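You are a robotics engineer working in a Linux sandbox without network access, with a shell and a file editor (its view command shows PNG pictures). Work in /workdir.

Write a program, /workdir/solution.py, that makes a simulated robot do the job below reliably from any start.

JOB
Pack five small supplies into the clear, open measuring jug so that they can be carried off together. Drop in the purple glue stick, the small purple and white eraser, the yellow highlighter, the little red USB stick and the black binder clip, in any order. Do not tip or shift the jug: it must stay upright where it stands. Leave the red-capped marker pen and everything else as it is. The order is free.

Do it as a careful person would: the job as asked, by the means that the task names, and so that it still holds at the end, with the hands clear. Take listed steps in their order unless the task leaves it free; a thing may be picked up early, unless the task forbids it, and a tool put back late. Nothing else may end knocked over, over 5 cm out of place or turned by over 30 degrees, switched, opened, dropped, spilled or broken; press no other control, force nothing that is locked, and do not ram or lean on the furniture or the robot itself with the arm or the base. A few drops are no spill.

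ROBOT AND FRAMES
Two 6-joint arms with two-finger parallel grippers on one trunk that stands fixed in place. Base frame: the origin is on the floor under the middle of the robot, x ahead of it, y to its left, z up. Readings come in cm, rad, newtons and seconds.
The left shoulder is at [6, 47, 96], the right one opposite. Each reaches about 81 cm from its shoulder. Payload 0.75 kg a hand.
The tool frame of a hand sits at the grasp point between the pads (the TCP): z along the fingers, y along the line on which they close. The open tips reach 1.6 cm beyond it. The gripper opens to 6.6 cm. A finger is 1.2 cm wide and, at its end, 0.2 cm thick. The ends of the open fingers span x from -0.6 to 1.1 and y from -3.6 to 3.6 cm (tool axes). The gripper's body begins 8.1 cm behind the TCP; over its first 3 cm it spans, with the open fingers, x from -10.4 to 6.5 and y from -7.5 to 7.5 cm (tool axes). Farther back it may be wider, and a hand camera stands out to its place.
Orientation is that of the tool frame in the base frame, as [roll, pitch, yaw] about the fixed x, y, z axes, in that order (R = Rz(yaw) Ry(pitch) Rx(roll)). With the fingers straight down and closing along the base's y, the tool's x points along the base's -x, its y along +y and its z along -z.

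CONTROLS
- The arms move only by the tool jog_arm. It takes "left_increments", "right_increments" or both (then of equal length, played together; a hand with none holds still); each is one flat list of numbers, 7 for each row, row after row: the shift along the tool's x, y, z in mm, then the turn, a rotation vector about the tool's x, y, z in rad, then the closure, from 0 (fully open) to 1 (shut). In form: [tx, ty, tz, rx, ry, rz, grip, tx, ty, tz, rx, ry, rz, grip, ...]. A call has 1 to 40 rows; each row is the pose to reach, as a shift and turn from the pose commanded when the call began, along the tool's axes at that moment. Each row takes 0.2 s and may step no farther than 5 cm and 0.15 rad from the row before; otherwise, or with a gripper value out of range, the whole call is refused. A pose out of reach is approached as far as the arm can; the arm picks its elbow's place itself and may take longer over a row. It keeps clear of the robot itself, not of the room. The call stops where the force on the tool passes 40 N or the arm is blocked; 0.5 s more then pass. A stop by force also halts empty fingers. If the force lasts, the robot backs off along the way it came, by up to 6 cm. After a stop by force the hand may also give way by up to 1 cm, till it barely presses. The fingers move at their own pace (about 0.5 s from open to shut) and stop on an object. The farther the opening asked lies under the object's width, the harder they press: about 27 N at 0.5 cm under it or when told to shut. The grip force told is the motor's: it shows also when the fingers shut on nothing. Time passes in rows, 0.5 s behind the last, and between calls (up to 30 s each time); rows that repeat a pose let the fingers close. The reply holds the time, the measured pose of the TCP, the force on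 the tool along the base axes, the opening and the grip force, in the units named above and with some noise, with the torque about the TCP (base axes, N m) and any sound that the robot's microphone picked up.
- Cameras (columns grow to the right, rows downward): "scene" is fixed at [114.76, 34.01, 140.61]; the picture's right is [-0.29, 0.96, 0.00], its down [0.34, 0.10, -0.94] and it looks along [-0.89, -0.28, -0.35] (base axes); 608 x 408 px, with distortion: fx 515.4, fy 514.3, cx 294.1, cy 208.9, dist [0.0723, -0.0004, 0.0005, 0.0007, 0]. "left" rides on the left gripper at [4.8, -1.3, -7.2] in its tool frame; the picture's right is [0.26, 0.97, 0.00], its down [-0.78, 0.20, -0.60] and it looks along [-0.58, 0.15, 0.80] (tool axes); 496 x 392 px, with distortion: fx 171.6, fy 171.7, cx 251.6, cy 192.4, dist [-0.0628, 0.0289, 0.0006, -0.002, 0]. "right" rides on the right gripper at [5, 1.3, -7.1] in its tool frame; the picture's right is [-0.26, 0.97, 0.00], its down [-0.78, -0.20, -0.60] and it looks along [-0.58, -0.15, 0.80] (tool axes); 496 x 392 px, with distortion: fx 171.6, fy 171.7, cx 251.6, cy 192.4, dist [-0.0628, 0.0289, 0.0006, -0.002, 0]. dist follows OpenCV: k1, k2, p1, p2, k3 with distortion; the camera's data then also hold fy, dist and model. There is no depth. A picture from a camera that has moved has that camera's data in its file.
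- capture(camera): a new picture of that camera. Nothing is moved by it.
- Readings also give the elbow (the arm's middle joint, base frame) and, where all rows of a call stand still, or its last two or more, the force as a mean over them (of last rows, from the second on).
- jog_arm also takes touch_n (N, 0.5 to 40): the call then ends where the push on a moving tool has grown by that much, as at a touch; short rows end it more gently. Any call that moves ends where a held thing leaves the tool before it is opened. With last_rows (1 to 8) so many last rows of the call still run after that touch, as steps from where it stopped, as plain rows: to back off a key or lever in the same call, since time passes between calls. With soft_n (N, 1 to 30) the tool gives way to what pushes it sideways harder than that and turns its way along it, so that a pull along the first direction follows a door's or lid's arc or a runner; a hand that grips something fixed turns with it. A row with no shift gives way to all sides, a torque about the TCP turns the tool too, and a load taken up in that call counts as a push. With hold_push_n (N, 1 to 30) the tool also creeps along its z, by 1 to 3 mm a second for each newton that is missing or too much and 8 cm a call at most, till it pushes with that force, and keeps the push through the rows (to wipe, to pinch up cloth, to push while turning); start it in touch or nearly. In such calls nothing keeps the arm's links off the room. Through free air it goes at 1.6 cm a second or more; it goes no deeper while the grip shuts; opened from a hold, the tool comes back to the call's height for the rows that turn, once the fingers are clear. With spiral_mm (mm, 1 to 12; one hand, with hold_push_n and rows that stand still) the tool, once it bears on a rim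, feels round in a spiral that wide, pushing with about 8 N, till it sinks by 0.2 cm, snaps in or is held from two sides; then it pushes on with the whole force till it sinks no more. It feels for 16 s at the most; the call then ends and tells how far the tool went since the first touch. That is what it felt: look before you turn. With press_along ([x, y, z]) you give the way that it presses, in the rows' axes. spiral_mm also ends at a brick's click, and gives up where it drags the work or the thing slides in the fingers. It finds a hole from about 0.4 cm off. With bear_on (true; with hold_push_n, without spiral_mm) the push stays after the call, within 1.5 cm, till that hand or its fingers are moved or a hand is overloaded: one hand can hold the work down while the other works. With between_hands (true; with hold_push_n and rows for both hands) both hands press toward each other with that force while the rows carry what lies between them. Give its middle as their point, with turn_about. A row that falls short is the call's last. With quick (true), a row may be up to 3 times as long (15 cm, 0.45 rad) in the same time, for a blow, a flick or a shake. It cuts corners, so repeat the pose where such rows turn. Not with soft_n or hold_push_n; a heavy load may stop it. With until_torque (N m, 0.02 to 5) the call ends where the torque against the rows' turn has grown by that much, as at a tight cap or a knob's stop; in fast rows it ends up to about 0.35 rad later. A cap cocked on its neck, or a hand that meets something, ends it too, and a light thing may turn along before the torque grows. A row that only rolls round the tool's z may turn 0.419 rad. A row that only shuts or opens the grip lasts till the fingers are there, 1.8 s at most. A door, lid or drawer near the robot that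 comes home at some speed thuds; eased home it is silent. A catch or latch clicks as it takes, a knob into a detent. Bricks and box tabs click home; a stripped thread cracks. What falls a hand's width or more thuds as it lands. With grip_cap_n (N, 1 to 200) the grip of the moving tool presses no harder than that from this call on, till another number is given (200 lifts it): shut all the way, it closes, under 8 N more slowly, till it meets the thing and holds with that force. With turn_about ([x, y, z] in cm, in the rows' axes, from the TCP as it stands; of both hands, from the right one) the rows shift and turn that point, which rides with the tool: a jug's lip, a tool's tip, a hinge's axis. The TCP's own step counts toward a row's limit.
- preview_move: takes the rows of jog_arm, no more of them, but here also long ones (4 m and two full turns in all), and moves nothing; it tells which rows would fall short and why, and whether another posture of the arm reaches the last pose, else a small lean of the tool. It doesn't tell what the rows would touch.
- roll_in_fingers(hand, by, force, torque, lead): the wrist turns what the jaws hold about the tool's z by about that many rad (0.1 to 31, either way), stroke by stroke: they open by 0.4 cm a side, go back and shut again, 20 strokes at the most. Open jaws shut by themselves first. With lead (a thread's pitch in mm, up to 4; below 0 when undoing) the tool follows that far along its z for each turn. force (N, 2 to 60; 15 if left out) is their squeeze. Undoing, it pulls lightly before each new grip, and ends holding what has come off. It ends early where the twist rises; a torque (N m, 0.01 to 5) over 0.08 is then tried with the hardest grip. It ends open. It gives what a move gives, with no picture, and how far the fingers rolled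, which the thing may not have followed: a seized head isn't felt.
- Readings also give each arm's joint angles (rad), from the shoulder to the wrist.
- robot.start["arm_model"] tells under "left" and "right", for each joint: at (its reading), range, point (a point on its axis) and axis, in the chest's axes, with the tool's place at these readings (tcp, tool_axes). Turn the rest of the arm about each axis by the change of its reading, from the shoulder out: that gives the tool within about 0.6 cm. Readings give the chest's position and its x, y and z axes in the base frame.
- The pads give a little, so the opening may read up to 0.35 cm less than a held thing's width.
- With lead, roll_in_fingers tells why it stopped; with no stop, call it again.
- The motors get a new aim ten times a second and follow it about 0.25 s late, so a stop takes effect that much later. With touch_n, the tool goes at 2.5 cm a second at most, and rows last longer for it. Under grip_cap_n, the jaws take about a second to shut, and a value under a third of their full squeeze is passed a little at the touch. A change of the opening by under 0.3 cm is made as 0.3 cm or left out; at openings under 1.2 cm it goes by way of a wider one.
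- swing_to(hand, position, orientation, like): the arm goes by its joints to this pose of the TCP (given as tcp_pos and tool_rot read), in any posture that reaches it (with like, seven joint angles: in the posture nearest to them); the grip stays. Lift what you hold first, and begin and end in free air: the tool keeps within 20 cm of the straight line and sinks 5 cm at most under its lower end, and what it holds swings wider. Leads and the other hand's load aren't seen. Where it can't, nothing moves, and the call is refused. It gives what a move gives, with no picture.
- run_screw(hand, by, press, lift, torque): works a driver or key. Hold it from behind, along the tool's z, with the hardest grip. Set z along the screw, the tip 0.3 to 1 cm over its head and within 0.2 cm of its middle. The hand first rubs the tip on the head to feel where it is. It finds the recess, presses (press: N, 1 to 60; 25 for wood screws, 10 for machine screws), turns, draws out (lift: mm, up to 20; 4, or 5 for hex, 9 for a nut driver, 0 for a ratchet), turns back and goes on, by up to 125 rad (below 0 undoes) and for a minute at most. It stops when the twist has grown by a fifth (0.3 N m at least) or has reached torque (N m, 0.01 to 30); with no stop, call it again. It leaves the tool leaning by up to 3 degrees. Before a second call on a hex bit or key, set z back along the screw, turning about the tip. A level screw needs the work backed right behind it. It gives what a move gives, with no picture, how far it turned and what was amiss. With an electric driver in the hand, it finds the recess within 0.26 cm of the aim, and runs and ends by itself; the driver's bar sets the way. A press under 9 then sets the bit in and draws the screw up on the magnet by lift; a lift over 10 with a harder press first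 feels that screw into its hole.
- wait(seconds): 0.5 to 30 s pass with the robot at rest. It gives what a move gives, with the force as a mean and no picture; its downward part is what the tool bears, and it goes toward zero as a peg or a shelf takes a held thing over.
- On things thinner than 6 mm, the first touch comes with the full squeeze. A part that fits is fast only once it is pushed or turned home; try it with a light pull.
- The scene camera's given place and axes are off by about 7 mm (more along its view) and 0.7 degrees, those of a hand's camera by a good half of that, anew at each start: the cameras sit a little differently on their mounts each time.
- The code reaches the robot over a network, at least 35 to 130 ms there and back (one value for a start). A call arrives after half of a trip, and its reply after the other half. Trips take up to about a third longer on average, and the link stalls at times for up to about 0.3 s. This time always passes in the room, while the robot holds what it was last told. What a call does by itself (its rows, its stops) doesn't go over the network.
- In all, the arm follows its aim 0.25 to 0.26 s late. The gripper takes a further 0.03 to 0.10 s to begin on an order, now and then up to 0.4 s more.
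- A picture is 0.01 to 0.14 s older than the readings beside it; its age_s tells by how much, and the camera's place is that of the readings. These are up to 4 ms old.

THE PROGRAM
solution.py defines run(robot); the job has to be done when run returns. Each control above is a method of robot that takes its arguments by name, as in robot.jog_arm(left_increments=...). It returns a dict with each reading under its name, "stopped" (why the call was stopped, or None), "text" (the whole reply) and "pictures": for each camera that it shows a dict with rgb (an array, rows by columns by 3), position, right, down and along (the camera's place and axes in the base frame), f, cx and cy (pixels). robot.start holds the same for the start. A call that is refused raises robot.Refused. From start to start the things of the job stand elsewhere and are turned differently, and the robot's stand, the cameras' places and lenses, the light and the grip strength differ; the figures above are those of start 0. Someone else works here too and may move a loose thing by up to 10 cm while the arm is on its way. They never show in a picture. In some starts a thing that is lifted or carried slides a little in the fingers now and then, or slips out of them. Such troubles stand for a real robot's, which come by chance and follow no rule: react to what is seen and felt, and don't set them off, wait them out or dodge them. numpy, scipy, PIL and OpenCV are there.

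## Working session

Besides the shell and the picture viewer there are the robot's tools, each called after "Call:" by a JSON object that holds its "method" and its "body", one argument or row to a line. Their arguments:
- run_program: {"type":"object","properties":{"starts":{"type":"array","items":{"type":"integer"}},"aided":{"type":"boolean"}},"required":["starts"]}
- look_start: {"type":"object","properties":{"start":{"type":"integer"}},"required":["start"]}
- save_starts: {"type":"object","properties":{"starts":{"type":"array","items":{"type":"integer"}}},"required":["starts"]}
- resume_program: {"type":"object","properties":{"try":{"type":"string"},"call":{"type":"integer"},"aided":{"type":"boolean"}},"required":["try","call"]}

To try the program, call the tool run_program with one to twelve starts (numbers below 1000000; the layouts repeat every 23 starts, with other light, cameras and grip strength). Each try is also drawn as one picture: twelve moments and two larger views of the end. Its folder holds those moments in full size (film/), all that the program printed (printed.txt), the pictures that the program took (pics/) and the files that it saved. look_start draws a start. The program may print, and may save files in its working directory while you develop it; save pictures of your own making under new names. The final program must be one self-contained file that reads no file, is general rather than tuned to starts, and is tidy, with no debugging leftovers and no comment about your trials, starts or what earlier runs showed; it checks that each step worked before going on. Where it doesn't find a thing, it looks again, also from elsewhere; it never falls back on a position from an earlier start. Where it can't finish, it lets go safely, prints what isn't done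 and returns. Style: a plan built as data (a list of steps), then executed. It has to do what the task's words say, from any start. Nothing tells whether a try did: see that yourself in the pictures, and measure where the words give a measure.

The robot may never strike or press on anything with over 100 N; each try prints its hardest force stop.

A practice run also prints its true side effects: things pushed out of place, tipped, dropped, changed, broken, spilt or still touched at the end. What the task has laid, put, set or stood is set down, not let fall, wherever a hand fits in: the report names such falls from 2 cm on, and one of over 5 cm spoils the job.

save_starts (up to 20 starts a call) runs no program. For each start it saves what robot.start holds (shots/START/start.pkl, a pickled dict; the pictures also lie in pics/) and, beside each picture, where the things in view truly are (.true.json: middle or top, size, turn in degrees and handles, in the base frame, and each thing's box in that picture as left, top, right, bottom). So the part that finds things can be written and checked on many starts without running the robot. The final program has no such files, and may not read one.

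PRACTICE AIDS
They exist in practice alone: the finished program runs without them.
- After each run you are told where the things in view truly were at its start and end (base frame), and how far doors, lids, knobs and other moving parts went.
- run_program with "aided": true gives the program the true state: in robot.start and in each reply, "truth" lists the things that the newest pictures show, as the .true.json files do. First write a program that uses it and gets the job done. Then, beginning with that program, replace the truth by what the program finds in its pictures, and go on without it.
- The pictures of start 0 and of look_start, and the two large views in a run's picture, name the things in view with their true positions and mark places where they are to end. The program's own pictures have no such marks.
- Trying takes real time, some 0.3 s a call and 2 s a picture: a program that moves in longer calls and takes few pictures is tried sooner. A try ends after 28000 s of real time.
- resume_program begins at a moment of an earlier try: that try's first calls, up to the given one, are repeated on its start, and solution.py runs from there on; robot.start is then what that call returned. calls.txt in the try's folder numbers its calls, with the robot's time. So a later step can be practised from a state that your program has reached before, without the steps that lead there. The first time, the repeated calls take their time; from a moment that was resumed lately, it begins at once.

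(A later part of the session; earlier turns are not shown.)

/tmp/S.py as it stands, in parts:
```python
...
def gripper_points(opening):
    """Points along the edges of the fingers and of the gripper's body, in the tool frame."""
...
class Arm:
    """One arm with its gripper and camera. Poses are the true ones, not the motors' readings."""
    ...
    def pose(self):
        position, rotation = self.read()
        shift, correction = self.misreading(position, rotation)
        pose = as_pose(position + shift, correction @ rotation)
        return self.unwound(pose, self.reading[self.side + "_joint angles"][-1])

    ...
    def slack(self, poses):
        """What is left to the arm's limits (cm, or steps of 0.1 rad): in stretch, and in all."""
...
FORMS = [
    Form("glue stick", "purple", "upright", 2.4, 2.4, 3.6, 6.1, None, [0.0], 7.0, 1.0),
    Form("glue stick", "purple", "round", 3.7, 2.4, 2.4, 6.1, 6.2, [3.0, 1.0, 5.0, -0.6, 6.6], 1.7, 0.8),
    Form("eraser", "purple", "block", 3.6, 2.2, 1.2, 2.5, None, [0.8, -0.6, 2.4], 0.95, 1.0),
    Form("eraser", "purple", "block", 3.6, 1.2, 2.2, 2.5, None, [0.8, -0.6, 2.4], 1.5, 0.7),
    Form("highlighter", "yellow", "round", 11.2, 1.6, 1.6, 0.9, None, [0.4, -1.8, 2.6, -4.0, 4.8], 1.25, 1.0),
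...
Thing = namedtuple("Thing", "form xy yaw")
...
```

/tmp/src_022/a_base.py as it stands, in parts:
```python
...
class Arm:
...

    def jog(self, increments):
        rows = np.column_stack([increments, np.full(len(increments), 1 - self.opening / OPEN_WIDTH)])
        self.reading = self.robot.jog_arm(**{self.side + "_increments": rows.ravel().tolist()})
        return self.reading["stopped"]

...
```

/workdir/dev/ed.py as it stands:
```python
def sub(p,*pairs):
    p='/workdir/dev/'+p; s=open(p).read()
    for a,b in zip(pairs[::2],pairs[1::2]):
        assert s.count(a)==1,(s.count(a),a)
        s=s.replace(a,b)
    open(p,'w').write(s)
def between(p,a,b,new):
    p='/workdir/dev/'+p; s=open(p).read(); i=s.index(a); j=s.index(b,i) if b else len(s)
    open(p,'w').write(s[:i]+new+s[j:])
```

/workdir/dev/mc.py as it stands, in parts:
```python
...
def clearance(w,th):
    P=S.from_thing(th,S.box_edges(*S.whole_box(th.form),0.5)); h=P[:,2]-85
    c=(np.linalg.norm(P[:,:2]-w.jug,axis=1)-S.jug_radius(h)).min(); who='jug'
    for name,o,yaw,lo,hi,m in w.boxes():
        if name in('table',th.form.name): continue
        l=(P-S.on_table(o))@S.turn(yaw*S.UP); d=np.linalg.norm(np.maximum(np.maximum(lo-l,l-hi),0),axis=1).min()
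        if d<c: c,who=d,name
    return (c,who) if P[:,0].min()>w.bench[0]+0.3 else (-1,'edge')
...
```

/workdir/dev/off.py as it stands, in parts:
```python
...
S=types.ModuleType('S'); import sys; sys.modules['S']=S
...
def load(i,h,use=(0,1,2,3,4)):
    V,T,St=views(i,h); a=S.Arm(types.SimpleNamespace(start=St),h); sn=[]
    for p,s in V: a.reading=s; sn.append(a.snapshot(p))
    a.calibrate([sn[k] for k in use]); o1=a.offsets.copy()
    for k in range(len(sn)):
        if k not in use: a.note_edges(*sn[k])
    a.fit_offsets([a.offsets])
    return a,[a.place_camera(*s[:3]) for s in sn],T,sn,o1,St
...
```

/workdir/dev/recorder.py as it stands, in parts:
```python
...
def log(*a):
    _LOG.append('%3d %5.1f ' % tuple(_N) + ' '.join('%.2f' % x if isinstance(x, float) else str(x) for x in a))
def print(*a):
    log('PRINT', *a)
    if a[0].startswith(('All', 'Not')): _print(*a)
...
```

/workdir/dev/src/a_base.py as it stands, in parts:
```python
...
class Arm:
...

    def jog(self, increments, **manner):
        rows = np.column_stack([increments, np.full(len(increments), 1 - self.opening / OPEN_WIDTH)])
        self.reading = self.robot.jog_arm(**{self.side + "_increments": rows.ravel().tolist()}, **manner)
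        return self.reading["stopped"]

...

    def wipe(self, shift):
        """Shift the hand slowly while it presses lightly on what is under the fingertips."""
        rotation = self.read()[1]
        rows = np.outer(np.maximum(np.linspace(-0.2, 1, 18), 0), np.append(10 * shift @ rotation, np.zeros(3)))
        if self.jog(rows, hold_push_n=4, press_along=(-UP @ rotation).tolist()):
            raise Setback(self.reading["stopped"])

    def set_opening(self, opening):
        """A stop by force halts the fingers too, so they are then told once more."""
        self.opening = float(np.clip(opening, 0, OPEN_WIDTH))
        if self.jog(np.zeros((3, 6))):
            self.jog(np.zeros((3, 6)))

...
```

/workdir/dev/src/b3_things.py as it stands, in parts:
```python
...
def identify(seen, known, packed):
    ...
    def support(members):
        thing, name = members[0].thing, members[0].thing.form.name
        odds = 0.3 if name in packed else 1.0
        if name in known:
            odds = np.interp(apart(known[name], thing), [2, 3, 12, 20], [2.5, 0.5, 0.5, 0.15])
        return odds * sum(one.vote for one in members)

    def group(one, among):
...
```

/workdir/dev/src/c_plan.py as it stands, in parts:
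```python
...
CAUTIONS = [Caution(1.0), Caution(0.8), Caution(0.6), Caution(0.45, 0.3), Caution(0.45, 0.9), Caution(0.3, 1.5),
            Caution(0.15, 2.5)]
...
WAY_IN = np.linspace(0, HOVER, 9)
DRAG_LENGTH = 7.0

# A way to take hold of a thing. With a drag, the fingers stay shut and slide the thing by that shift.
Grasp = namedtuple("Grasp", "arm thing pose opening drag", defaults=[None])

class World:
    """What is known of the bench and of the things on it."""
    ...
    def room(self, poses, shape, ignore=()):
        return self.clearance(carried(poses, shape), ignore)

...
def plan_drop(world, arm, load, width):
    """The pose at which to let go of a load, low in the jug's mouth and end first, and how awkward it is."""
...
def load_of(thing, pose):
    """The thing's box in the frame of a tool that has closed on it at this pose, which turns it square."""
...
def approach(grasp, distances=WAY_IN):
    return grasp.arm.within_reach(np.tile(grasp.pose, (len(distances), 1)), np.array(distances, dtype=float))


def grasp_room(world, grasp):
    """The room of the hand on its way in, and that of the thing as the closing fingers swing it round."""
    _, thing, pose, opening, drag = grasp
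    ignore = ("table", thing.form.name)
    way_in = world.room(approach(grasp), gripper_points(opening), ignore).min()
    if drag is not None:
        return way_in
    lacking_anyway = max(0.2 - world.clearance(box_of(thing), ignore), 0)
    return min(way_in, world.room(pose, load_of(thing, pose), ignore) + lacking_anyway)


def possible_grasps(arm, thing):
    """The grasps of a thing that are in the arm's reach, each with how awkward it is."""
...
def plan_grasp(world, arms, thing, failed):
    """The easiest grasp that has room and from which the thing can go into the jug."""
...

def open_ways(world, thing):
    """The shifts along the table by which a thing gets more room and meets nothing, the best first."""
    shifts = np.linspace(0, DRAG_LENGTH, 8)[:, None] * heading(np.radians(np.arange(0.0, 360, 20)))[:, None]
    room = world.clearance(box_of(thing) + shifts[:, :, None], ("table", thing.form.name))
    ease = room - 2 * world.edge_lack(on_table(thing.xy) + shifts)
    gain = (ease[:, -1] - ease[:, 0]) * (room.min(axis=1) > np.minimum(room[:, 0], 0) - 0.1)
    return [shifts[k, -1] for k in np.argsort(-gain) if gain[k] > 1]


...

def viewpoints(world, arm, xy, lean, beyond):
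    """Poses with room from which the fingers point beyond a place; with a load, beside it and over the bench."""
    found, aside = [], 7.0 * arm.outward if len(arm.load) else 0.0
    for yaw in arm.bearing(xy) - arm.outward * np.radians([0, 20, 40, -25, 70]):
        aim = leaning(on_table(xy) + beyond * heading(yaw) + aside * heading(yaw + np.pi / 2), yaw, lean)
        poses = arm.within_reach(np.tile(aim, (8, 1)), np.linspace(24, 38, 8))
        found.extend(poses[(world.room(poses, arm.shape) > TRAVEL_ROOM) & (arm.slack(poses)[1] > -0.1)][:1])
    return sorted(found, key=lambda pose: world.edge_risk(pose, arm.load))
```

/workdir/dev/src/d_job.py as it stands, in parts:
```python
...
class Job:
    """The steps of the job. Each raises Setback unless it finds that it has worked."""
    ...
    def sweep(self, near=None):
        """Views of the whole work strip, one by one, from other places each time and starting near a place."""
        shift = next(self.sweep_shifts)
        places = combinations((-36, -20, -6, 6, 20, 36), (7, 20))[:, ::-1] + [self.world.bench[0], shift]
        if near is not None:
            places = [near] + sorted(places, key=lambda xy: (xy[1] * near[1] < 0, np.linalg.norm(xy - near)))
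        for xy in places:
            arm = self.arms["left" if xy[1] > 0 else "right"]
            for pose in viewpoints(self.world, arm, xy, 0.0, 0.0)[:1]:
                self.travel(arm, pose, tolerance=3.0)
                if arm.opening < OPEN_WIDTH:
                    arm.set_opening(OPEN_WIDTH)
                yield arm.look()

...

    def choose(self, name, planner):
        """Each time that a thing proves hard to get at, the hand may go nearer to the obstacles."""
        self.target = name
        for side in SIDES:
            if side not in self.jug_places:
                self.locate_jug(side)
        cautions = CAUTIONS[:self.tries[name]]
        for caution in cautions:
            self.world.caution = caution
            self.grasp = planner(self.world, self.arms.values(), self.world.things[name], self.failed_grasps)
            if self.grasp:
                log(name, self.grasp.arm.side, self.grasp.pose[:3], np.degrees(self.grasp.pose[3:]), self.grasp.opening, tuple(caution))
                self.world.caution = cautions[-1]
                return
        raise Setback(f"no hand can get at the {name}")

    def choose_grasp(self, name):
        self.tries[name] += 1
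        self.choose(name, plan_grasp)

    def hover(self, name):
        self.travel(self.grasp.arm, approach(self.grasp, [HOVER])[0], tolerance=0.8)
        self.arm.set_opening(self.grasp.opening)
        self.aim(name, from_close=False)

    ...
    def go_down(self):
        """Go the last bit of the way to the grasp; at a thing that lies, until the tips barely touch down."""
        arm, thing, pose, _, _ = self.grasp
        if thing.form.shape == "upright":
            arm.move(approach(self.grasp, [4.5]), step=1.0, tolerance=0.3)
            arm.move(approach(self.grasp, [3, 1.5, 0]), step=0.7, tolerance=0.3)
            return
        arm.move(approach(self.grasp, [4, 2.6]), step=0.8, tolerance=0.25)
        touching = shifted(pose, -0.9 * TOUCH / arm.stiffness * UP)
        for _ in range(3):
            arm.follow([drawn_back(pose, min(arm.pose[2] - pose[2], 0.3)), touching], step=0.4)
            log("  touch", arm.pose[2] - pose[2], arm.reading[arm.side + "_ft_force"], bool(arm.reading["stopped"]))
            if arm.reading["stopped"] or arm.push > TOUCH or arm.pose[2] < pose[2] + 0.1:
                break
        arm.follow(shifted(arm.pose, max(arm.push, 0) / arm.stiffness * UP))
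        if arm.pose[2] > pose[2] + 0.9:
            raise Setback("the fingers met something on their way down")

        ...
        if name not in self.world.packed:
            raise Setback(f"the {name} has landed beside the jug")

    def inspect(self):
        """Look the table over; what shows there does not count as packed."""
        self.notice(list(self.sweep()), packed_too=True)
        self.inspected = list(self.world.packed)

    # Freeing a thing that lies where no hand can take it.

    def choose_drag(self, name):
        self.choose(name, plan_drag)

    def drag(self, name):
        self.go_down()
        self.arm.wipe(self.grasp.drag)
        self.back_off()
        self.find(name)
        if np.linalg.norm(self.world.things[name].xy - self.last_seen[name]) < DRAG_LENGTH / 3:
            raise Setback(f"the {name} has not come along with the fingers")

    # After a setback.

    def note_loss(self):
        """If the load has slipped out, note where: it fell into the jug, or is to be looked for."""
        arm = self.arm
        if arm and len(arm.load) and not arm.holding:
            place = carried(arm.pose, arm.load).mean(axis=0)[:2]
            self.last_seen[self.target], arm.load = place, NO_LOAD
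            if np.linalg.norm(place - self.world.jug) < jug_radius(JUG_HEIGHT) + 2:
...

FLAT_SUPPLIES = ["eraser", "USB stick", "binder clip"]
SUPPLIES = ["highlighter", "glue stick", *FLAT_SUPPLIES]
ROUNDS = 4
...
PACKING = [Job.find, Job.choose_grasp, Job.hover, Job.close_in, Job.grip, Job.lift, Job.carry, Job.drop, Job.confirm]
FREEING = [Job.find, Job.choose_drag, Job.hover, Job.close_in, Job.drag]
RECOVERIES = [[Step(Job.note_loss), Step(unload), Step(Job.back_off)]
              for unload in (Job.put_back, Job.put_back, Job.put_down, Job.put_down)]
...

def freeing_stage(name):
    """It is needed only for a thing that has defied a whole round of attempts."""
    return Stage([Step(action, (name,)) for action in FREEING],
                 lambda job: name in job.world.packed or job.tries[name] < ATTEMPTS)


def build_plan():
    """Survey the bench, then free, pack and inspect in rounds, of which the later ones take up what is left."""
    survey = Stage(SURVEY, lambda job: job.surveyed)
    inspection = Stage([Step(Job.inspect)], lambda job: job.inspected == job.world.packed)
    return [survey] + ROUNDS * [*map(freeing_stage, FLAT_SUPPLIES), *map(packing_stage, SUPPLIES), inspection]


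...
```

```bash
cd /workdir/dev && cp -r src /tmp/src_drag && python - <<'EOF'
from ed import *
sub('src/a_base.py',
 'def jog(self, increments, **manner):','def jog(self, increments):',
 'rows.ravel().tolist()}, **manner)','rows.ravel().tolist()})')
between('src/a_base.py','    def wipe(self','    def set_opening','')
sub('src/c_plan.py',
 'DRAG_LENGTH = 7.0\n','',
 '''# A way to take hold of a thing. With a drag, the fingers stay shut and slide the thing by that shift.
Grasp = namedtuple("Grasp", "arm thing pose opening drag", defaults=[None])''','Grasp = namedtuple("Grasp", "arm thing pose opening")',
 '_, thing, pose, opening, drag = grasp','_, thing, pose, opening = grasp',
 '''    if drag is not None:
        return way_in
''','')
between('src/c_plan.py','def open_ways','def viewpoints','')
between('src/d_job.py','    # Freeing a thing','    # After a setback','')
between('src/d_job.py','    def choose_grasp','    def hover','')
between('src/d_job.py','def freeing_stage','def build_plan','')
sub('src/d_job.py',
 'def choose(self, name, planner):','def choose_grasp(self, name):',
 '''        self.target = name
        for side''','''        self.target = name
        self.tries[name] += 1
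        for side''',
 'planner(self.world','plan_grasp(self.world',
 'arm, thing, pose, _, _ = self.grasp','arm, thing, pose, _ = self.grasp',
 'at a thing that lies, until the tips barely touch down.','beside a thing that lies, until the tips barely touch the table.',
 '''FLAT_SUPPLIES = ["eraser", "USB stick", "binder clip"]
SUPPLIES = ["highlighter", "glue stick", *FLAT_SUPPLIES]''','SUPPLIES = ["highlighter", "glue stick", "eraser", "USB stick", "binder clip"]',
 'FREEING = [Job.find, Job.choose_drag, Job.hover, Job.close_in, Job.drag]\n','',
 'then free, pack and inspect','then pack and inspect',
 '*map(freeing_stage, FLAT_SUPPLIES), ','',
 'places = [near] + sorted(places, key=lambda xy: (xy[1] * near[1] < 0, np.linalg.norm(xy - near)))',
 '''places = sorted(places, key=lambda xy: (xy[1] * near[1] < 0, np.linalg.norm(xy - near)))
            places.insert(0, near + [0, shift])''')
sub('src/b3_things.py',
 '''[2.5, 0.5, 0.5, 0.15])
''','''[2.5, 0.5, 0.5, 0.15])
            odds *= 1.0 if thing.form == known[name].form else 0.5
''')
EOF
python build.py; grep -n -i "drag\|wipe" src/*.py; cat prints.py ends.py | head -80
```

```text
1511 lines
import sys,glob,re
for f in sorted(sum((glob.glob('/workdir/runs/%s/log.txt'%a) for a in sys.argv[1:]),[])):
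    o=[]
    for l in open(f):
        if 'PRINT' in l and 'slipped' not in l and 'All five' not in l or 'STOP' in l and 'left the tool' not in l:
            o.append(l.split()[0]+' '+re.sub(r'\bthe ','',l.split(None,3)[3].strip())[:62])
    print(f.split('/')[3],'; '.join(o))
import sys,glob,pickle,numpy as np
for r in sorted(glob.glob('/workdir/runs/'+sys.argv[1])):
    L=pickle.load(open(glob.glob(r+'/**/log.pkl',recursive=True)[0],'rb')); T={}; fmax=0
    for n,k,o in L:
        if isinstance(o,str): continue
        for t in o.get('truth',[]): T[t['name']]=t
        for s in('left','right'):
            if s+'_ft_force' in o: fmax=max(fmax,np.linalg.norm(o[s+'_ft_force']))
    J=T['measuring jug']; a=np.radians(J['yaw']); ax=np.array(J['centre'][:2])-1.4*np.array([np.cos(a),np.sin(a)])
    print(r.split('/')[-1],' '.join('%s r%.1f z%.1f'%(n[:3],np.linalg.norm(T[n]['centre'][:2]-ax),T[n]['centre'][2]) for n in('highlighter','glue stick','eraser','usb stick','binder clip')),'F%.0f'%fmax)
```

Call:
{"method": "run_program", "body": {
  "starts": [4607,15,16,58,81,126],
  "aided": true
}}

```text
start 4607: the program ran to its end; ended at 311 s after 197 calls; force stops 0; side effects: none; picture: runs/034_start4607/film.png
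truly, at the start (base frame, cm): glue stick middle [54.5, 3.8, 89.8], turned -113.0 degrees; measuring jug middle [41.0, -7.9, 92.2], turned 2.0 degrees; eraser middle [33.3, 4.5, 85.6], turned -121.0 degrees; highlighter middle [52.4, -37.4, 85.8], turned -59.0 degrees; usb stick middle [46.1, -24.2, 85.4], turned 135.0 degrees; binder clip middle [37.7, -25.6, 85.8], turned -25.0 degrees; marker pen middle [44.0, 22.0, 85.9], turned 0.0 degrees
truly, at the end (base frame, cm): glue stick middle [37.8, -8.3, 91.4], turned -154.0 degrees; measuring jug middle [41.0, -8.0, 92.2], turned 2.0 degrees; highlighter middle [39.3, -7.5, 90.0], turned -139.0 degrees; binder clip middle [41.6, -11.4, 90.1], turned -23.0 degrees; marker pen middle [44.0, 22.0, 85.9], turned 0.0 degrees
truly, parts that move: pen case lid turns from 0 (shut) to 100 (open) degrees: -0 at the start, -0 to -0 on the way, -0 at the end; pen case lid turns from 0 (shut) to 100 (open) degrees: -0 at the start, -0 to -0 on the way, -0 at the end; pen case lid turns from 0 (shut) to 100 (open) degrees: -0 at the start, -0 to -0 on the way, -0 at the end; pen button slides from 0 (shut) to 5 (open) mm: -0 at the start, -0 to -0 on the way, -0 at the end; main switch turns from 0 (shut) to 90 (open) degrees: 90 at the start, 90 to 90 on the way, 90 at the end
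All five supplies are in the jug.
setbacks 1 cpu 29

start 15: the program ran to its end; ended at 312 s after 194 calls; force stops 0; side effects: none; picture: runs/034_start15/film.png
truly, at the start (base frame, cm): glue stick middle [40.3, 19.7, 89.8], turned 102.0 degrees; measuring jug middle [41.8, 3.3, 92.2], turned -72.0 degrees; eraser middle [32.8, 27.3, 85.6], turned 38.0 degrees; highlighter middle [54.6, -5.6, 85.8], turned 96.0 degrees; usb stick middle [35.5, -12.5, 85.4], turned 16.0 degrees; binder clip middle [46.4, -28.8, 85.8], turned 65.0 degrees; marker pen middle [44.0, 32.0, 85.9], turned 0.0 degrees
truly, at the end (base frame, cm): glue stick middle [40.0, 3.3, 89.7], turned 105.0 degrees; measuring jug middle [41.8, 3.3, 92.2], turned -72.0 degrees; eraser middle [40.0, 6.2, 88.5], turned 110.0 degrees; highlighter middle [42.4, 4.6, 90.1], turned -109.0 degrees; usb stick middle [40.2, 4.5, 91.9], turned 169.0 degrees; binder clip middle [39.3, 6.6, 91.8], turned 137.0 degrees; marker pen middle [44.0, 32.0, 85.9], turned 0.0 degrees
truly, parts that move: pen case lid turns from 0 (shut) to 100 (open) degrees: -0 at the start, -0 to -0 on the way, -0 at the end; pen case lid turns from 0 (shut) to 100 (open) degrees: -0 at the start, -0 to -0 on the way, -0 at the end; pen case lid turns from 0 (shut) to 100 (open) degrees: -0 at the start, -0 to -0 on the way, -0 at the end; emergency stop slides from 0 (shut) to 8 (open) mm: 0 at the start, 0 to 0 on the way, 0 at the end; pen button slides from 0 (shut) to 5 (open) mm: -0 at the start, -0 to -0 on the way, -0 at the end; top drawer unit drawer slides from 0 (shut) to 455 (open) mm: 0 at the start, 0 to 0 on the way, 0 at the end; main switch turns from 0 (shut) to 90 (open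) degrees: 90 at the start, 90 to 90 on the way, 90 at the end
All five supplies are in the jug.
setbacks 3 cpu 32

start 16: the program ran to its end; ended at 258 s after 172 calls; force stops 0; side effects: none; picture: runs/034_start16/film.png
truly, at the start (base frame, cm): glue stick middle [49.6, 11.7, 89.8], turned -70.0 degrees; measuring jug middle [29.6, 1.4, 92.2], turned 88.0 degrees; eraser middle [39.4, 17.8, 85.6], turned 65.0 degrees; highlighter middle [46.6, -24.4, 85.8], turned -71.0 degrees; usb stick middle [43.1, -13.3, 85.4], turned -81.0 degrees; binder clip middle [28.3, -36.8, 85.8], turned -22.0 degrees; marker pen middle [39.0, 27.0, 85.9], turned 0.0 degrees; ink pad middle [61.0, 48.0, 85.8], turned -90.0 degrees; blank ballpoint pen middle [59.9, -17.4, 86.2], turned -90.0 degrees; blank ballpoint pen middle [59.9, -14.6, 86.2], turned 90.0 degrees; blank ballpoint pen middle [59.9, -11.4, 86.2], turned -90.0 degrees; blank ballpoint pen middle [59.9, -8.6, 86.2], turned 90.0 degrees; pen tray middle [60.5, -10.0, 85.5], turned -90.0 degrees
truly, at the end (base frame, cm): glue stick middle [29.7, -1.5, 91.5], turned -89.0 degrees; measuring jug middle [29.6, 1.4, 92.2], turned 88.0 degrees; highlighter middle [29.9, 0.0, 90.0], turned -112.0 degrees; binder clip middle [27.7, -1.4, 92.6], turned -43.0 degrees; marker pen middle [39.0, 27.0, 85.9], turned 0.0 degrees; ink pad middle [61.0, 48.0, 85.8], turned -90.0 degrees; index card middle [58.0, 30.0, 85.1], turned -86.0 degrees
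truly, parts that move: pen case lid turns from 0 (shut) to 100 (open) degrees: -0 at the start, -0 to -0 on the way, -0 at the end; pen case lid turns from 0 (shut) to 100 (open) degrees: -0 at the start, -0 to -0 on the way, -0 at the end; pen case lid turns from 0 (shut) to 100 (open) degrees: -0 at the start, -0 to -0 on the way, -0 at the end; emergency stop slides from 0 (shut) to 8 (open) mm: 0 at the start, 0 to 0 on the way, 0 at the end; pen button slides from 0 (shut) to 5 (open) mm: -0 at the start, -0 to -0 on the way, -0 at the end; main switch turns from 0 (shut) to 90 (open) degrees: 90 at the start, 90 to 90 on the way, 90 at the end
All five supplies are in the jug.
setbacks 0 cpu 22

start 58: the program ran to its end; ended at 395 s after 209 calls; force stops 0; side effects: none; picture: runs/034_start58/film.png
truly, at the start (base frame, cm): glue stick middle [60.1, 8.9, 89.8], turned -151.0 degrees; measuring jug middle [43.4, 2.0, 92.2], turned -102.0 degrees; eraser middle [42.0, 24.2, 85.6], turned -134.0 degrees; highlighter middle [55.1, -16.6, 85.8], turned -4.0 degrees; usb stick middle [38.7, -17.2, 85.4], turned 78.0 degrees; binder clip middle [44.3, -16.2, 85.8], turned 152.0 degrees; marker pen middle [49.0, 32.0, 85.9], turned 0.0 degrees
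truly, at the end (base frame, cm): glue stick middle [44.5, 2.5, 91.5], turned 179.0 degrees; measuring jug middle [43.4, 1.9, 92.2], turned -102.0 degrees; eraser middle [40.2, 3.4, 88.5], turned 84.0 degrees; highlighter middle [43.8, 3.7, 89.9], turned -125.0 degrees; binder clip middle [46.2, -7.9, 85.8], turned 161.0 degrees; marker pen middle [49.0, 32.0, 85.9], turned 0.0 degrees
truly, parts that move: pen case lid turns from 0 (shut) to 100 (open) degrees: -0 at the start, -0 to -0 on the way, -0 at the end; pen button slides from 0 (shut) to 5 (open) mm: -0 at the start, -0 to -0 on the way, -0 at the end; pen case lid turns from 0 (shut) to 100 (open) degrees: -0 at the start, -0 to -0 on the way, -0 at the end; pen case lid turns from 0 (shut) to 100 (open) degrees: -0 at the start, -0 to -0 on the way, -0 at the end; main switch turns from 0 (shut) to 90 (open) degrees: 90 at the start, 90 to 90 on the way, 90 at the end
Not done: still to pack: binder clip
setbacks 16 cpu 84

start 81: the program ran to its end; ended at 372 s after 210 calls; force stops 0; side effects: none; picture: runs/034_start81/film.png
truly, at the start (base frame, cm): glue stick middle [60.1, 8.9, 89.8], turned -151.0 degrees; measuring jug middle [43.4, 2.0, 92.2], turned -102.0 degrees; eraser middle [42.0, 24.2, 85.6], turned -134.0 degrees; highlighter middle [55.1, -16.6, 85.8], turned -4.0 degrees; usb stick middle [38.7, -17.2, 85.4], turned 78.0 degrees; binder clip middle [44.3, -16.2, 85.8], turned 152.0 degrees; marker pen middle [49.0, 32.0, 85.9], turned 0.0 degrees
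truly, at the end (base frame, cm): glue stick middle [44.8, 3.1, 89.2], turned 167.0 degrees; measuring jug middle [43.4, 1.9, 92.2], turned -102.0 degrees; eraser middle [41.9, 1.4, 89.2], turned 138.0 degrees; highlighter middle [43.1, 4.1, 89.8], turned -112.0 degrees; usb stick middle [44.4, 3.8, 91.5], turned -124.0 degrees; binder clip middle [43.8, 3.0, 92.2], turned 145.0 degrees; marker pen middle [49.0, 32.0, 85.9], turned 0.0 degrees
truly, parts that move: pen case lid turns from 0 (shut) to 100 (open) degrees: -0 at the start, -0 to -0 on the way, -0 at the end; emergency stop slides from 0 (shut) to 8 (open) mm: 0 at the start, 0 to 0 on the way, 0 at the end; pen case lid turns from 0 (shut) to 100 (open) degrees: -0 at the start, -0 to -0 on the way, -0 at the end; pen case lid turns from 0 (shut) to 100 (open) degrees: -0 at the start, -0 to -0 on the way, -0 at the end
All five supplies are in the jug.
setbacks 2 cpu 54

start 126: the program ran to its end; ended at 290 s after 184 calls; force stops 0; side effects: none; picture: runs/034_start126/film.png
truly, at the start (base frame, cm): glue stick middle [59.0, 19.9, 89.8], turned 39.0 degrees; measuring jug middle [51.6, -3.6, 92.2], turned -178.0 degrees; eraser middle [45.5, 7.4, 85.6], turned 173.0 degrees; highlighter middle [57.0, -17.4, 85.8], turned 114.0 degrees; usb stick middle [39.8, -14.7, 85.4], turned 118.0 degrees; binder clip middle [49.7, -34.9, 85.8], turned -141.0 degrees; marker pen middle [49.0, 22.0, 85.9], turned 0.0 degrees
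truly, at the end (base frame, cm): glue stick middle [51.9, -3.9, 91.6], turned 17.0 degrees; measuring jug middle [51.6, -3.6, 92.2], turned -178.0 degrees; eraser middle [54.4, -4.7, 88.6], turned 27.0 degrees; highlighter middle [53.2, -3.3, 89.9], turned -133.0 degrees; usb stick middle [55.2, -6.4, 91.8], turned 30.0 degrees; binder clip middle [53.3, -4.9, 92.8], turned 136.0 degrees; marker pen middle [49.0, 22.0, 85.9], turned 0.0 degrees
truly, parts that move: pen case lid turns from 0 (shut) to 100 (open) degrees: -0 at the start, -0 to -0 on the way, -0 at the end; pen case lid turns from 0 (shut) to 100 (open) degrees: -0 at the start, -0 to -0 on the way, -0 at the end; pen case lid turns from 0 (shut) to 100 (open) degrees: -0 at the start, -0 to -0 on the way, -0 at the end; pen button slides from 0 (shut) to 5 (open) mm: -0 at the start, -0 to -0 on the way, -0 at the end; emergency stop slides from 0 (shut) to 8 (open) mm: 0 at the start, 0 to 0 on the way, 0 at the end; main switch turns from 0 (shut) to 90 (open) degrees: 90 at the start, 90 to 90 on the way, 90 at the end
All five supplies are in the jug.
setbacks 0 cpu 22
```

```bash
cd /workdir/dev && python prints.py '034*'; grep -n -i "clip\|PRINT" /workdir/runs/034_start58/log.txt | cut -c1-170 | head -80; grep -i "clip\|PRINT" /workdir/runs/021_start58/log.txt | cut -c1-170 | head -40
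```

```text
034_start126 
034_start15 33 choose_grasp: no hand can get at highlighter; 35 choose_grasp: no hand can get at highlighter; 42 hover: hand has no room at highlighter
034_start16 
034_start4607 38 close_in: highlighter is not where it was
034_start58 131 close_in: binder clip is not where it was; 137 choose_grasp: no hand can get at binder clip; 144 choose_grasp: no hand can get at binder clip; 146 choose_grasp: no hand can get at binder clip; 171 choose_grasp: no hand can get at binder clip; 176 choose_grasp: no hand can get at binder clip; 178 choose_grasp: no hand can get at binder clip; 180 choose_grasp: no hand can get at binder clip; 186 choose_grasp: no hand can get at binder clip; 188 choose_grasp: no hand can get at binder clip; 190 choose_grasp: no hand can get at binder clip; 196 choose_grasp: no hand can get at binder clip; 198 choose_grasp: no hand can get at binder clip; 200 choose_grasp: no hand can get at binder clip; 206 choose_grasp: no hand can get at binder clip; 208 choose_grasp: no hand can get at binder clip; 209 Not done: still to pack: binder clip
034_start81 47 lift: stopped in row 2 (right hand): held thing left tool; com; 60 close_in: highlighter is not where it was
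6:  1   0.0       truth binder clip [ 44.3 -16.2  85.8 152.    0. ]
17: 33  48.3 bench [34.85 62.96] handles [252. 258. 264.] ['eraser', 'glue stick', 'highlighter', 'USB stick', 'marker pen', 'binder clip']
117:125 226.1 binder clip right [ 45.14 -14.55  86.71] [ 8.61 -5.09 59.41] 6.00 (1.0, 0.0)
120:130 233.5       truth binder clip [ 46.2  -7.9  85.8 161.    0. ]
122:131 233.5 PRINT close_in: the binder clip is not where it was
124:137 241.2 PRINT choose_grasp: no hand can get at the binder clip
127:144 258.5 PRINT choose_grasp: no hand can get at the binder clip
129:146 261.2 PRINT choose_grasp: no hand can get at the binder clip
132:171 291.5 PRINT choose_grasp: no hand can get at the binder clip
135:176 306.2 PRINT choose_grasp: no hand can get at the binder clip
137:178 310.0 PRINT choose_grasp: no hand can get at the binder clip
139:180 314.3 PRINT choose_grasp: no hand can get at the binder clip
142:186 332.3 PRINT choose_grasp: no hand can get at the binder clip
144:188 336.4 PRINT choose_grasp: no hand can get at the binder clip
146:190 340.3 PRINT choose_grasp: no hand can get at the binder clip
149:196 358.2 PRINT choose_grasp: no hand can get at the binder clip
151:198 362.4 PRINT choose_grasp: no hand can get at the binder clip
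153:200 366.6 PRINT choose_grasp: no hand can get at the binder clip
156:206 384.6 PRINT choose_grasp: no hand can get at the binder clip
158:208 388.9 PRINT choose_grasp: no hand can get at the binder clip
159:209 395.3 PRINT Not done: still to pack: binder clip
  1   0.0       truth binder clip [ 44.3 -16.2  85.8 152.    0. ]
 33  47.7 bench [34.75 62.93] handles [258. 264.] ['eraser', 'glue stick', 'highlighter', 'USB stick', 'marker pen', 'binder clip']
126 200.9 binder clip right [ 45.14 -14.54  86.71] [ 8.53 -5.21 58.58] 6.00 (1.0, 0.0)
136 214.5       truth binder clip [ 44.1 -16.2  85.8 154.    0. ]
137 216.1       truth binder clip [ 43.7 -16.4  89.8 154.    2. ]
138 217.1       truth binder clip [ 44.1 -16.3  91.8 154.    0. ]
139 219.7       truth binder clip [ 44.1  -7.8 107.7 144.   17. ]
140 220.4       truth binder clip [ 44.7  -7.2 105.9 144.   16. ]
141 220.4       truth binder clip [ 44.7  -7.2 105.7 144.   16. ]
142 222.4       truth binder clip [ 43.8   3.5 104.3 144.   39. ]
143 223.2       truth binder clip [ 43.9   3.6 104.4 144.   40. ]
144 223.9       truth binder clip [ 43.9   3.6 104.6 144.   40. ]
145 224.9       truth binder clip [ 43.8   3.6 103.9 144.   40. ]
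146 226.5       truth binder clip [ 43.9   3.4 100.7 144.   42. ]
147 227.7       truth binder clip [ 44.    3.3 100.5 144.   42. ]
148 228.7       truth binder clip [ 43.8   3.5  99.8 144.   41. ]
149 230.5       truth binder clip [ 43.9   0.4  90.7 -70.  154. ]
152 233.9   in jug binder clip 127
180 271.5 PRINT All five supplies are in the jug.
```

View /workdir/runs/034_start58/film.png

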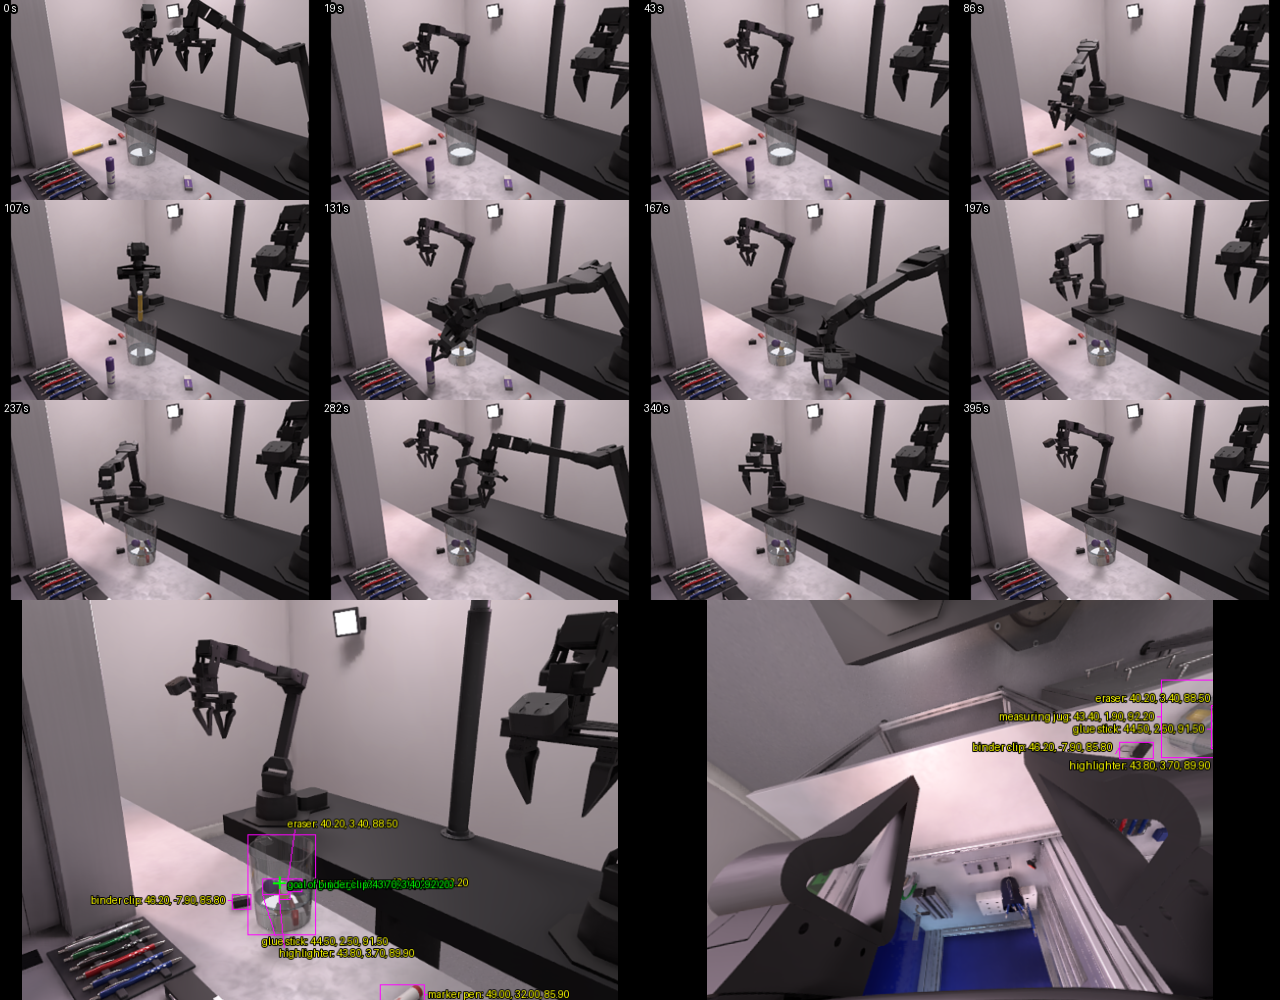

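```bash
cd /workdir/dev && sed -n 108,135p /workdir/runs/034_start58/log.txt | cut -c1-200; cat replay.py; cat mc2.py; cat mc.py
```

```text
120 219.6   drop [ 43.85   3.64 102.41] [ 32.04 -23.95  53.21] [-0.19  0.07 -0.08] 1.69 mid [ 0.05  0.4  14.66]
121 221.5       truth eraser [40.2  3.4 88.5 84.  92. ]
121 221.5       truth usb stick [  42.5    4.2   86.3 -119.    89. ]
122 223.4       truth usb stick [  42.5    4.2   86.3 -119.    90. ]
125 226.1 jug [43.35  3.5 ] [0.58] [43.35  3.5 ] [0.58]
125 226.1   fused [43.45  3.1 ]
125 226.1   in jug USB stick 88
125 226.1     saw 
125 226.1     saw 
125 226.1 binder clip right [ 45.14 -14.55  86.71] [ 8.61 -5.09 59.41] 6.00 (1.0, 0.0)
128 230.1     saw mar7(69.0,-3.2)0.06 bin8(45.0,-14.7)0.74
128 230.1   aim [ 45.  -14.7] [0.07 0.2 ] 2.47
130 233.5       truth binder clip [ 46.2  -7.9  85.8 161.    0. ]
131 233.5     saw bin8(46.7,-6.4)0.61
131 233.5 PRINT close_in: the binder clip is not where it was
137 241.2     saw bin8(46.5,-6.2)0.55
137 241.2 PRINT choose_grasp: no hand can get at the binder clip
141 251.2     saw 
144 258.5     saw bin8(46.6,-6.1)0.66
144 258.5 PRINT choose_grasp: no hand can get at the binder clip
146 261.2     saw bin8(46.6,-6.3)0.80
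146 261.2 PRINT choose_grasp: no hand can get at the binder clip
171 291.5     saw mar7(53.4,31.9)0.96 USB5(55.3,33.3)0.12 bin8(46.7,-6.2)0.83
171 291.5     saw 
171 291.5 PRINT choose_grasp: no hand can get at the binder clip
173 298.9     saw 
176 306.2     saw bin8(46.5,-6.2)0.63
176 306.2 PRINT choose_grasp: no hand can get at the binder clip
# replays the captures of runs with the present code: /tmp/rep/RUN.pkl = list of (call, side, view, truth, width, loaded)
import sys,pickle,glob,os,types,numpy as np
from off import S
os.makedirs('/tmp/rep',exist_ok=True)
def replay(run):
    L=pickle.load(open('/workdir/runs/%s/log.pkl'%run,'rb')); rb=types.SimpleNamespace(start=L[0][2])
    arms={h:S.Arm(rb,h) for h in('left','right')}; snaps={h:[] for h in arms}; out=[]; T={}
    for i,(n,k,o) in enumerate(L):
        if isinstance(o,str): continue
        T={**T,**{t['name']:t for t in o.get('truth',[])}}
        for h,arm in arms.items():
            if n=='jog_arm' and h+'_increments' in k: arm.reading=o
            if n=='capture' and k['camera']==h:
                s=arm.snapshot(o['pictures'][h]); v=s[0]; v.call=i; v.T=T; v.width=arm.width; v.loaded=arm.reading[h+'_gripper_force']>5; v.tool=s[1:3]; v.shown={t['name'] for t in o.get('truth',[])}
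                if len(snaps[h])<5:
                    snaps[h].append(s)
                    if len(snaps[h])==5: arm.calibrate(snaps[h])
                else:
                    arm.note_edges(*s); arm.fit_offsets([arm.offsets]); arm.place_camera(*s[:3]); v.pose=arm.pose; v.mount=arm.mount
                out.append(v)
    return out,arms
if __name__=='__main__':
    for f in sorted(sum((glob.glob('/workdir/runs/%s/log.pkl'%a) for a in sys.argv[1:]),[])):
        run=f.split('/')[3]; V,arms=replay(run)
        for v in V: a=arms[v.camera]; v.axes=a.skeleton(*v.tool)[2]; v.off=a.offsets
        pickle.dump(V,open('/tmp/rep/%s.pkl'%run,'wb'))
# things lying near the jug
from mc import *
def case2(seed):
    w,arms,th=case(seed,0); rng=np.random.default_rng(seed+999)
    form=S.FORMS[1] if th.form.name=='glue stick' else th.form
    want=rng.choice([0.2,0.2,1.0,2.0])
    while True:
        b=rng.uniform(-np.pi,np.pi); c=w.jug+rng.uniform(5,12)*S.heading(np.float64(b))[:2]
        side=1 if form.name in('glue stick','eraser') else -1
        if side*(c-w.jug)[1]<-1: continue
        t=place(form,c,rng.uniform(-np.pi,np.pi) if rng.random()<0.5 else b+rng.choice([-1,1])*np.pi/2+rng.normal(0,.2))
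        cl,who=clearance(w,t)
        if who=='jug' and abs(cl-want)<0.2: break
    w.things[form.name]=t
    return w,arms,t
def gap(w,P):
    h=P[...,2]-85
    return np.hypot(np.maximum(np.linalg.norm(P[...,:2]-w.jug,axis=-1)-S.jug_radius(np.minimum(h,14.5)),0),np.maximum(h-14.5,0)).min()+min(0,np.where(h<14.5,np.linalg.norm(P[...,:2]-w.jug,axis=-1)-S.jug_radius(h),9).min())
def one(seed):
    w,arms,th=case2(seed); t=time.time(); before=clearance(w,th)[0]
    for k in (0,2,5):
        w.caution=S.CAUTIONS[k]
        g=S.plan_grasp(w,arms,th,[])
        if g: break
    else: return seed,th.form.name,-1,before,0,0,0,0,time.time()-t
    load=S.load_of(th,g.pose); del w.things[th.form.name]
    arm=g.arm; fake=types.SimpleNamespace(pose=g.pose,load=load,shape=np.vstack([S.gripper_points(0),load]),within_reach=arm.within_reach,slack=arm.slack)
    path=S.plan_retreat(w,fake)
    cl=S.orientation(g.pose)[:,1]; skew=np.degrees(S.wrap(np.arctan2(cl[1],cl[0])-np.pi/2-th.yaw,np.pi))
    return seed,th.form.name,k,before,gap(w,S.carried(g.pose,load)),gap(w,S.carried(path,load)),gap(w,S.carried(path,S.gripper_points(th.form.width))),skew,time.time()-t
if __name__=='__main__':
    from multiprocessing import Pool
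    seeds=[s for s in range(int(sys.argv[1])) if len(sys.argv)<3 or str((s//23)%5) in sys.argv[2]]
    with Pool(2) as p: R=p.map(one,seeds,1)
    for n in S.SUPPLIES:
        r=[x for x in R if x[1]==n]
        if not r: continue
        print(n,len(r),'levels',[sum(x[2]==k for x in r) for k in(0,2,5,-1)],'swing into jug',[(x[0],round(float(x[4]),1)) for x in r if x[4]<-0.1],'lift into jug',[(x[0],round(float(x[5]),1)) for x in r if x[5]<-0.1 and x[4]>=-0.1],'infeasible',[x[0] for x in r if x[2]<0],'t %.1f'%np.mean([x[-1] for x in r]))
# Monte Carlo of planning: jittered layouts, optionally with one thing moved
import sys,pickle,glob,types,time,numpy as np
from off import S
np.set_printoptions(precision=1,suppress=True,linewidth=200)
F={'glue stick':0,'eraser':2,'highlighter':4,'usb stick':5,'marker pen':7,'binder clip':8}
def layouts():
    try: return pickle.load(open('/tmp/lay.pkl','rb'))
    except: pass
    out=[]
    for i in range(23):
        L=pickle.load(open((glob.glob('/workdir/runs/00[89]_start%d/log.pkl'%i) or glob.glob('/workdir/runs/019_start%d/log.pkl'%(i+23)))[0],'rb')); T={}
        for n,k,o in L[:30]:
            for t in o.get('truth',[]): T.setdefault(t['name'],t)
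        out.append((T,{k:v for k,v in L[0][2].items() if k!='pictures'}))
    pickle.dump(out,open('/tmp/lay.pkl','wb')); return out
def place(form,c,yaw): return S.Thing(form,np.array(c[:2])-(0 if form.shape=='upright' else form.tail/2)*S.heading(np.float64(yaw))[:2],yaw)
def clearance(w,th):
    P=S.from_thing(th,S.box_edges(*S.whole_box(th.form),0.5)); h=P[:,2]-85
    c=(np.linalg.norm(P[:,:2]-w.jug,axis=1)-S.jug_radius(h)).min(); who='jug'
    for name,o,yaw,lo,hi,m in w.boxes():
        if name in('table',th.form.name): continue
        l=(P-S.on_table(o))@S.turn(yaw*S.UP); d=np.linalg.norm(np.maximum(np.maximum(lo-l,l-hi),0),axis=1).min()
        if d<c: c,who=d,name
    return (c,who) if P[:,0].min()>w.bench[0]+0.3 else (-1,'edge')
def case(seed,moved):
    rng=np.random.default_rng(seed); T,St=LAY[seed%23]; w=S.World(); m=np.array(T['marker pen']['centre'][:2]); w.bench=m+[-14,31]
    J=T['measuring jug']; a=rng.uniform(-np.pi,np.pi); w.jug=np.array(J['centre'][:2])-1.4*S.heading(np.float64(a))[:2]; w.handles=a+np.radians([-6,0,6])
    w.things['marker pen']=place(S.FORMS[7],m,np.pi); cs={}
    for n,k in F.items():
        if k==7: continue
        for _ in range(500):
            c=T[n]['centre'][:2]+rng.uniform(-4,4,2); th=place(S.FORMS[k],c,rng.uniform(-np.pi,np.pi))
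            if clearance(w,th)[0]>1.4 and np.linalg.norm(c-J['centre'][:2])>12 and c[0]-w.bench[0]<25.3: break
        w.things[th.form.name]=th; cs[th.form.name]=c
    name=S.SUPPLIES[(seed//23)%5]; th=w.things[name]
    if moved==2: name='glue stick'; th=w.things[name]._replace(form=S.FORMS[1])
    while moved:
        th=place(th.form,cs[name]+rng.uniform(5,10+8*(moved==2))*S.heading(np.float64(rng.uniform(0,7)))[:2],w.things[name].yaw+rng.uniform(-.4,.4))
        if clearance(w,th)[0]>0.2: break
    w.things[name]=th
    for n in S.SUPPLIES[:S.SUPPLIES.index(name)]: del w.things[n]; w.packed.append(n)
    return w,[S.Arm(types.SimpleNamespace(start=St),h) for h in('left','right')],th
LAY=layouts()
def one(a):
    seed,moved=a; w,arms,th=case(seed,moved); t=time.time()
    for w.caution in S.CAUTIONS[::6]:
        if S.plan_grasp(w,arms,th,[]): return seed,True,time.time()-t
    return seed,False,time.time()-t
if __name__=='__main__':
    from multiprocessing import Pool
    for moved in(0,1,2):
        with Pool(2) as p: R=p.map(one,[(s,moved) for s in range(int(sys.argv[1]))])
        bad=[s for s,ok,t in R if not ok]; print('moved',moved,'infeasible',len(bad),'of',len(R),'time',np.percentile([r[2] for r in R],[50,90,100]))
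        for s in bad:
            w,arms,th=case(s,moved); print('  ',s,th.form.name,(th.xy-w.bench)*[1,-1],'x %.0f'%th.xy[0],round(np.degrees(S.wrap(th.yaw))),'%.1f %s'%clearance(w,th),'from jug',th.xy-w.jug)
```

```bash
cd /workdir/dev && cat off.py; cat > t19.py <<'EOF'
from mc import *
L=pickle.load(open('/workdir/runs/034_start58/log.pkl','rb'))
St=L[0][2]
w=S.World(); w.bench=np.array([34.85,62.96]); w.jug=np.array([43.45,3.1]); w.handles=np.radians([252,258,264])
w.packed=S.SUPPLIES[:4]
th=S.Thing(S.FORMS[8],np.array([46.6,-6.3]),np.radians(161+90)); w.things['binder clip']=th
arms=[S.Arm(types.SimpleNamespace(start=St),h) for h in('left','right')]
print(clearance(w,th))
w.caution=S.CAUTIONS[-1]
for arm in arms:
    G=S.possible_grasps(arm,th); R=[]
    for c,g in G:
        R.append((w.room(g.pose,S.gripper_points(g.opening),('table','binder clip')),c,g))
    R.sort(key=lambda x:-x[0])
    print(arm.side,len(G))
    for r,c,g in R[:8]:
        print('%.2f %.2f'%(r,c),g.pose[:3],np.degrees(g.pose[3:]),'%.1f'%g.opening,'room %.2f'%S.grasp_room(w,g),'slack %.2f'%arm.slack(S.approach(g))[1].min(),S.plan_drop(w,arm,S.load_of(th,g.pose),3.2)[1])
EOF
python t19.py
```

```text
from lib import *
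import glob,types,time
S=types.ModuleType('S'); import sys; sys.modules['S']=S
src=''.join(open(f).read() for f in sorted(glob.glob('/workdir/dev/src/*.py'))); open('/tmp/S.py','w').write(src)
exec(compile(src,'/tmp/S.py','exec'),S.__dict__)
S.Arm.snapshot=lambda a,p:(S.View(p,a.side),*a.read(),a.width)
def load(i,h,use=(0,1,2,3,4)):
    V,T,St=views(i,h); a=S.Arm(types.SimpleNamespace(start=St),h); sn=[]
    for p,s in V: a.reading=s; sn.append(a.snapshot(p))
    a.calibrate([sn[k] for k in use]); o1=a.offsets.copy()
    for k in range(len(sn)):
        if k not in use: a.note_edges(*sn[k])
    a.fit_offsets([a.offsets])
    return a,[a.place_camera(*s[:3]) for s in sn],T,sn,o1,St
if __name__=='__main__':
    mounts=pickle.load(open('mounts.pkl','rb')); rots=pickle.load(open('rots.pkl','rb')); D={}
    for i in range(12):
        for h in('left','right'):
            t=time.time(); a,V,T,sn,o1,St=load(i,h)
            e=[np.degrees(Rot.from_matrix(a.misreading(s[1],s[2],7)).as_rotvec()-r['w']) for s,r in zip(sn,rots[i,h])]
            print(i,h,a.mount[0]-mounts[i,h][0]-[.25,0,0],np.degrees(a.offsets),'d %.2f'%np.degrees(abs(a.offsets-o1).max()),np.median(np.abs(e),0),'%.1f'%(time.time()-t))
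            for v,s in zip(V,sn): v.tool=s[1:3]; v.sk=a.skeleton(*s[1:3]); v.off=a.offsets; v.sh=a.shoulder
            D[i,h]=V
        Lg=pickle.load(open(f'/workdir/runs/003_start{i}/log.pkl','rb'))
        D[i,'scene']=[S.scene_view(Lg[-1]['pictures']['scene'])]; D[i,'T']=T
    pickle.dump(D,open('/tmp/views.pkl','wb'))
(np.float64(1.1464240397650811), 'handle')
left 22
-1.19 4.09 [46.6 -5.4 87. ] [-40.4  -2.7 -94.4] 5.1 room -1.31 slack 0.07 1.6331917504587377
-1.19 5.17 [46.5 -5.3 86.4] [-38.3 -11.7 107. ] 6.0 room -1.34 slack 1.79 1.7017993877991493
-1.26 4.72 [46.5 -5.4 87. ] [-39.  -11.  -82.4] 5.5 room -1.33 slack 1.67 1.6755888696710148
-1.28 5.02 [46.5 -4.9 86.8] [-40.3  -4.4 104.4] 6.6 room -1.28 slack 0.80 1.7017993877991493
-1.28 5.79 [46.2 -5.  86.7] [-35.8 -18.9 109.6] 6.0 room -1.35 slack 1.03 1.7017993877991493
-1.29 4.86 [46.7 -5.3 87.1] [-40.3  -4.4 -75.6] 6.6 room -1.35 slack 0.43 1.614532925199433
-1.29 4.37 [46.5 -5.3 86.4] [-38.3 -11.7 107. ] 6.6 room -1.33 slack 1.79 1.7017993877991493
-1.30 4.21 [46.7 -5.  86.7] [-40.4  -2.7  85.6] 5.1 room -1.31 slack 0.33 1.7017993877991493
right 250
-0.13 4.84 [47.2 -7.  86.8] [ 35.8  18.9 -70.4] 6.6 room -0.13 slack -0.04 1.8217993877991494
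-0.15 4.78 [47.1 -6.7 87.1] [ 35.8  18.9 109.6] 6.6 room -0.15 slack -0.04 1.813739391698363
-0.22 5.64 [47.2 -7.  86.7] [ 35.8  18.9 -70.4] 6.0 room -0.22 slack -0.04 1.8217993877991494
-0.23 5.63 [46.9 -7.1 86.7] [ 40.3   4.4 -75.6] 6.0 room -0.23 slack 5.23 1.8217993877991494
-0.24 5.58 [47.1 -6.6 87.1] [ 35.8  18.9 109.6] 6.0 room -0.24 slack -0.04 1.8654326190990078
-0.29 5.01 [46.9 -6.8 86.4] [ 38.3  11.7 -73. ] 6.0 room -0.29 slack 2.29 1.8217993877991494
-0.31 4.83 [46.9 -7.1 86.8] [ 40.3   4.4 -75.6] 6.6 room -0.31 slack 5.23 1.8217993877991494
-0.31 5.52 [46.7 -6.7 87.1] [ 40.3   4.4 104.4] 6.0 room -0.31 slack 5.25 1.7929304567745254
```

```bash
cd /workdir/dev && cat moves.py; nproc; python moves.py 2>&1 | tail -50
```

```text
import sys,pickle,glob,numpy as np
np.set_printoptions(precision=1,suppress=True,linewidth=200)
N=('glue stick','eraser','highlighter','usb stick','binder clip','marker pen','measuring jug')
for f in sorted(sum((glob.glob('/workdir/runs/%s/log.pkl'%a) for a in sys.argv[1:]),[])):
    L=pickle.load(open(f,'rb')); T={}
    for i,(n,k,o) in enumerate(L):
        if isinstance(o,str): continue
        for t in o.get('truth',[]):
            m=t['name']
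            if m not in N: continue
            if m in T and 'measuring jug' in T:
                J=T['measuring jug']; a=np.radians(J['yaw']); j=np.array(J['centre'][:2])-1.4*np.array([np.cos(a),np.sin(a)])
                p,q=np.array(T[m]['centre']),np.array(t['centre'])
                low=lambda t:t.get('foot_top_z',[t['centre'][2]-t['size'][2]/2])[0]<85.15
                if low(t) and low(T[m]) and np.linalg.norm(p-q)>1 and (np.linalg.norm(q[:2]-j)>5 or 'jug' in m): print(f.split('/')[3],i,m,p,q,'d %.1f'%np.linalg.norm(p-q),'dyaw',t['yaw']-T[m]['yaw'],'to jug %.1f'%np.linalg.norm(q[:2]-j))
            T[m]=t
2
```

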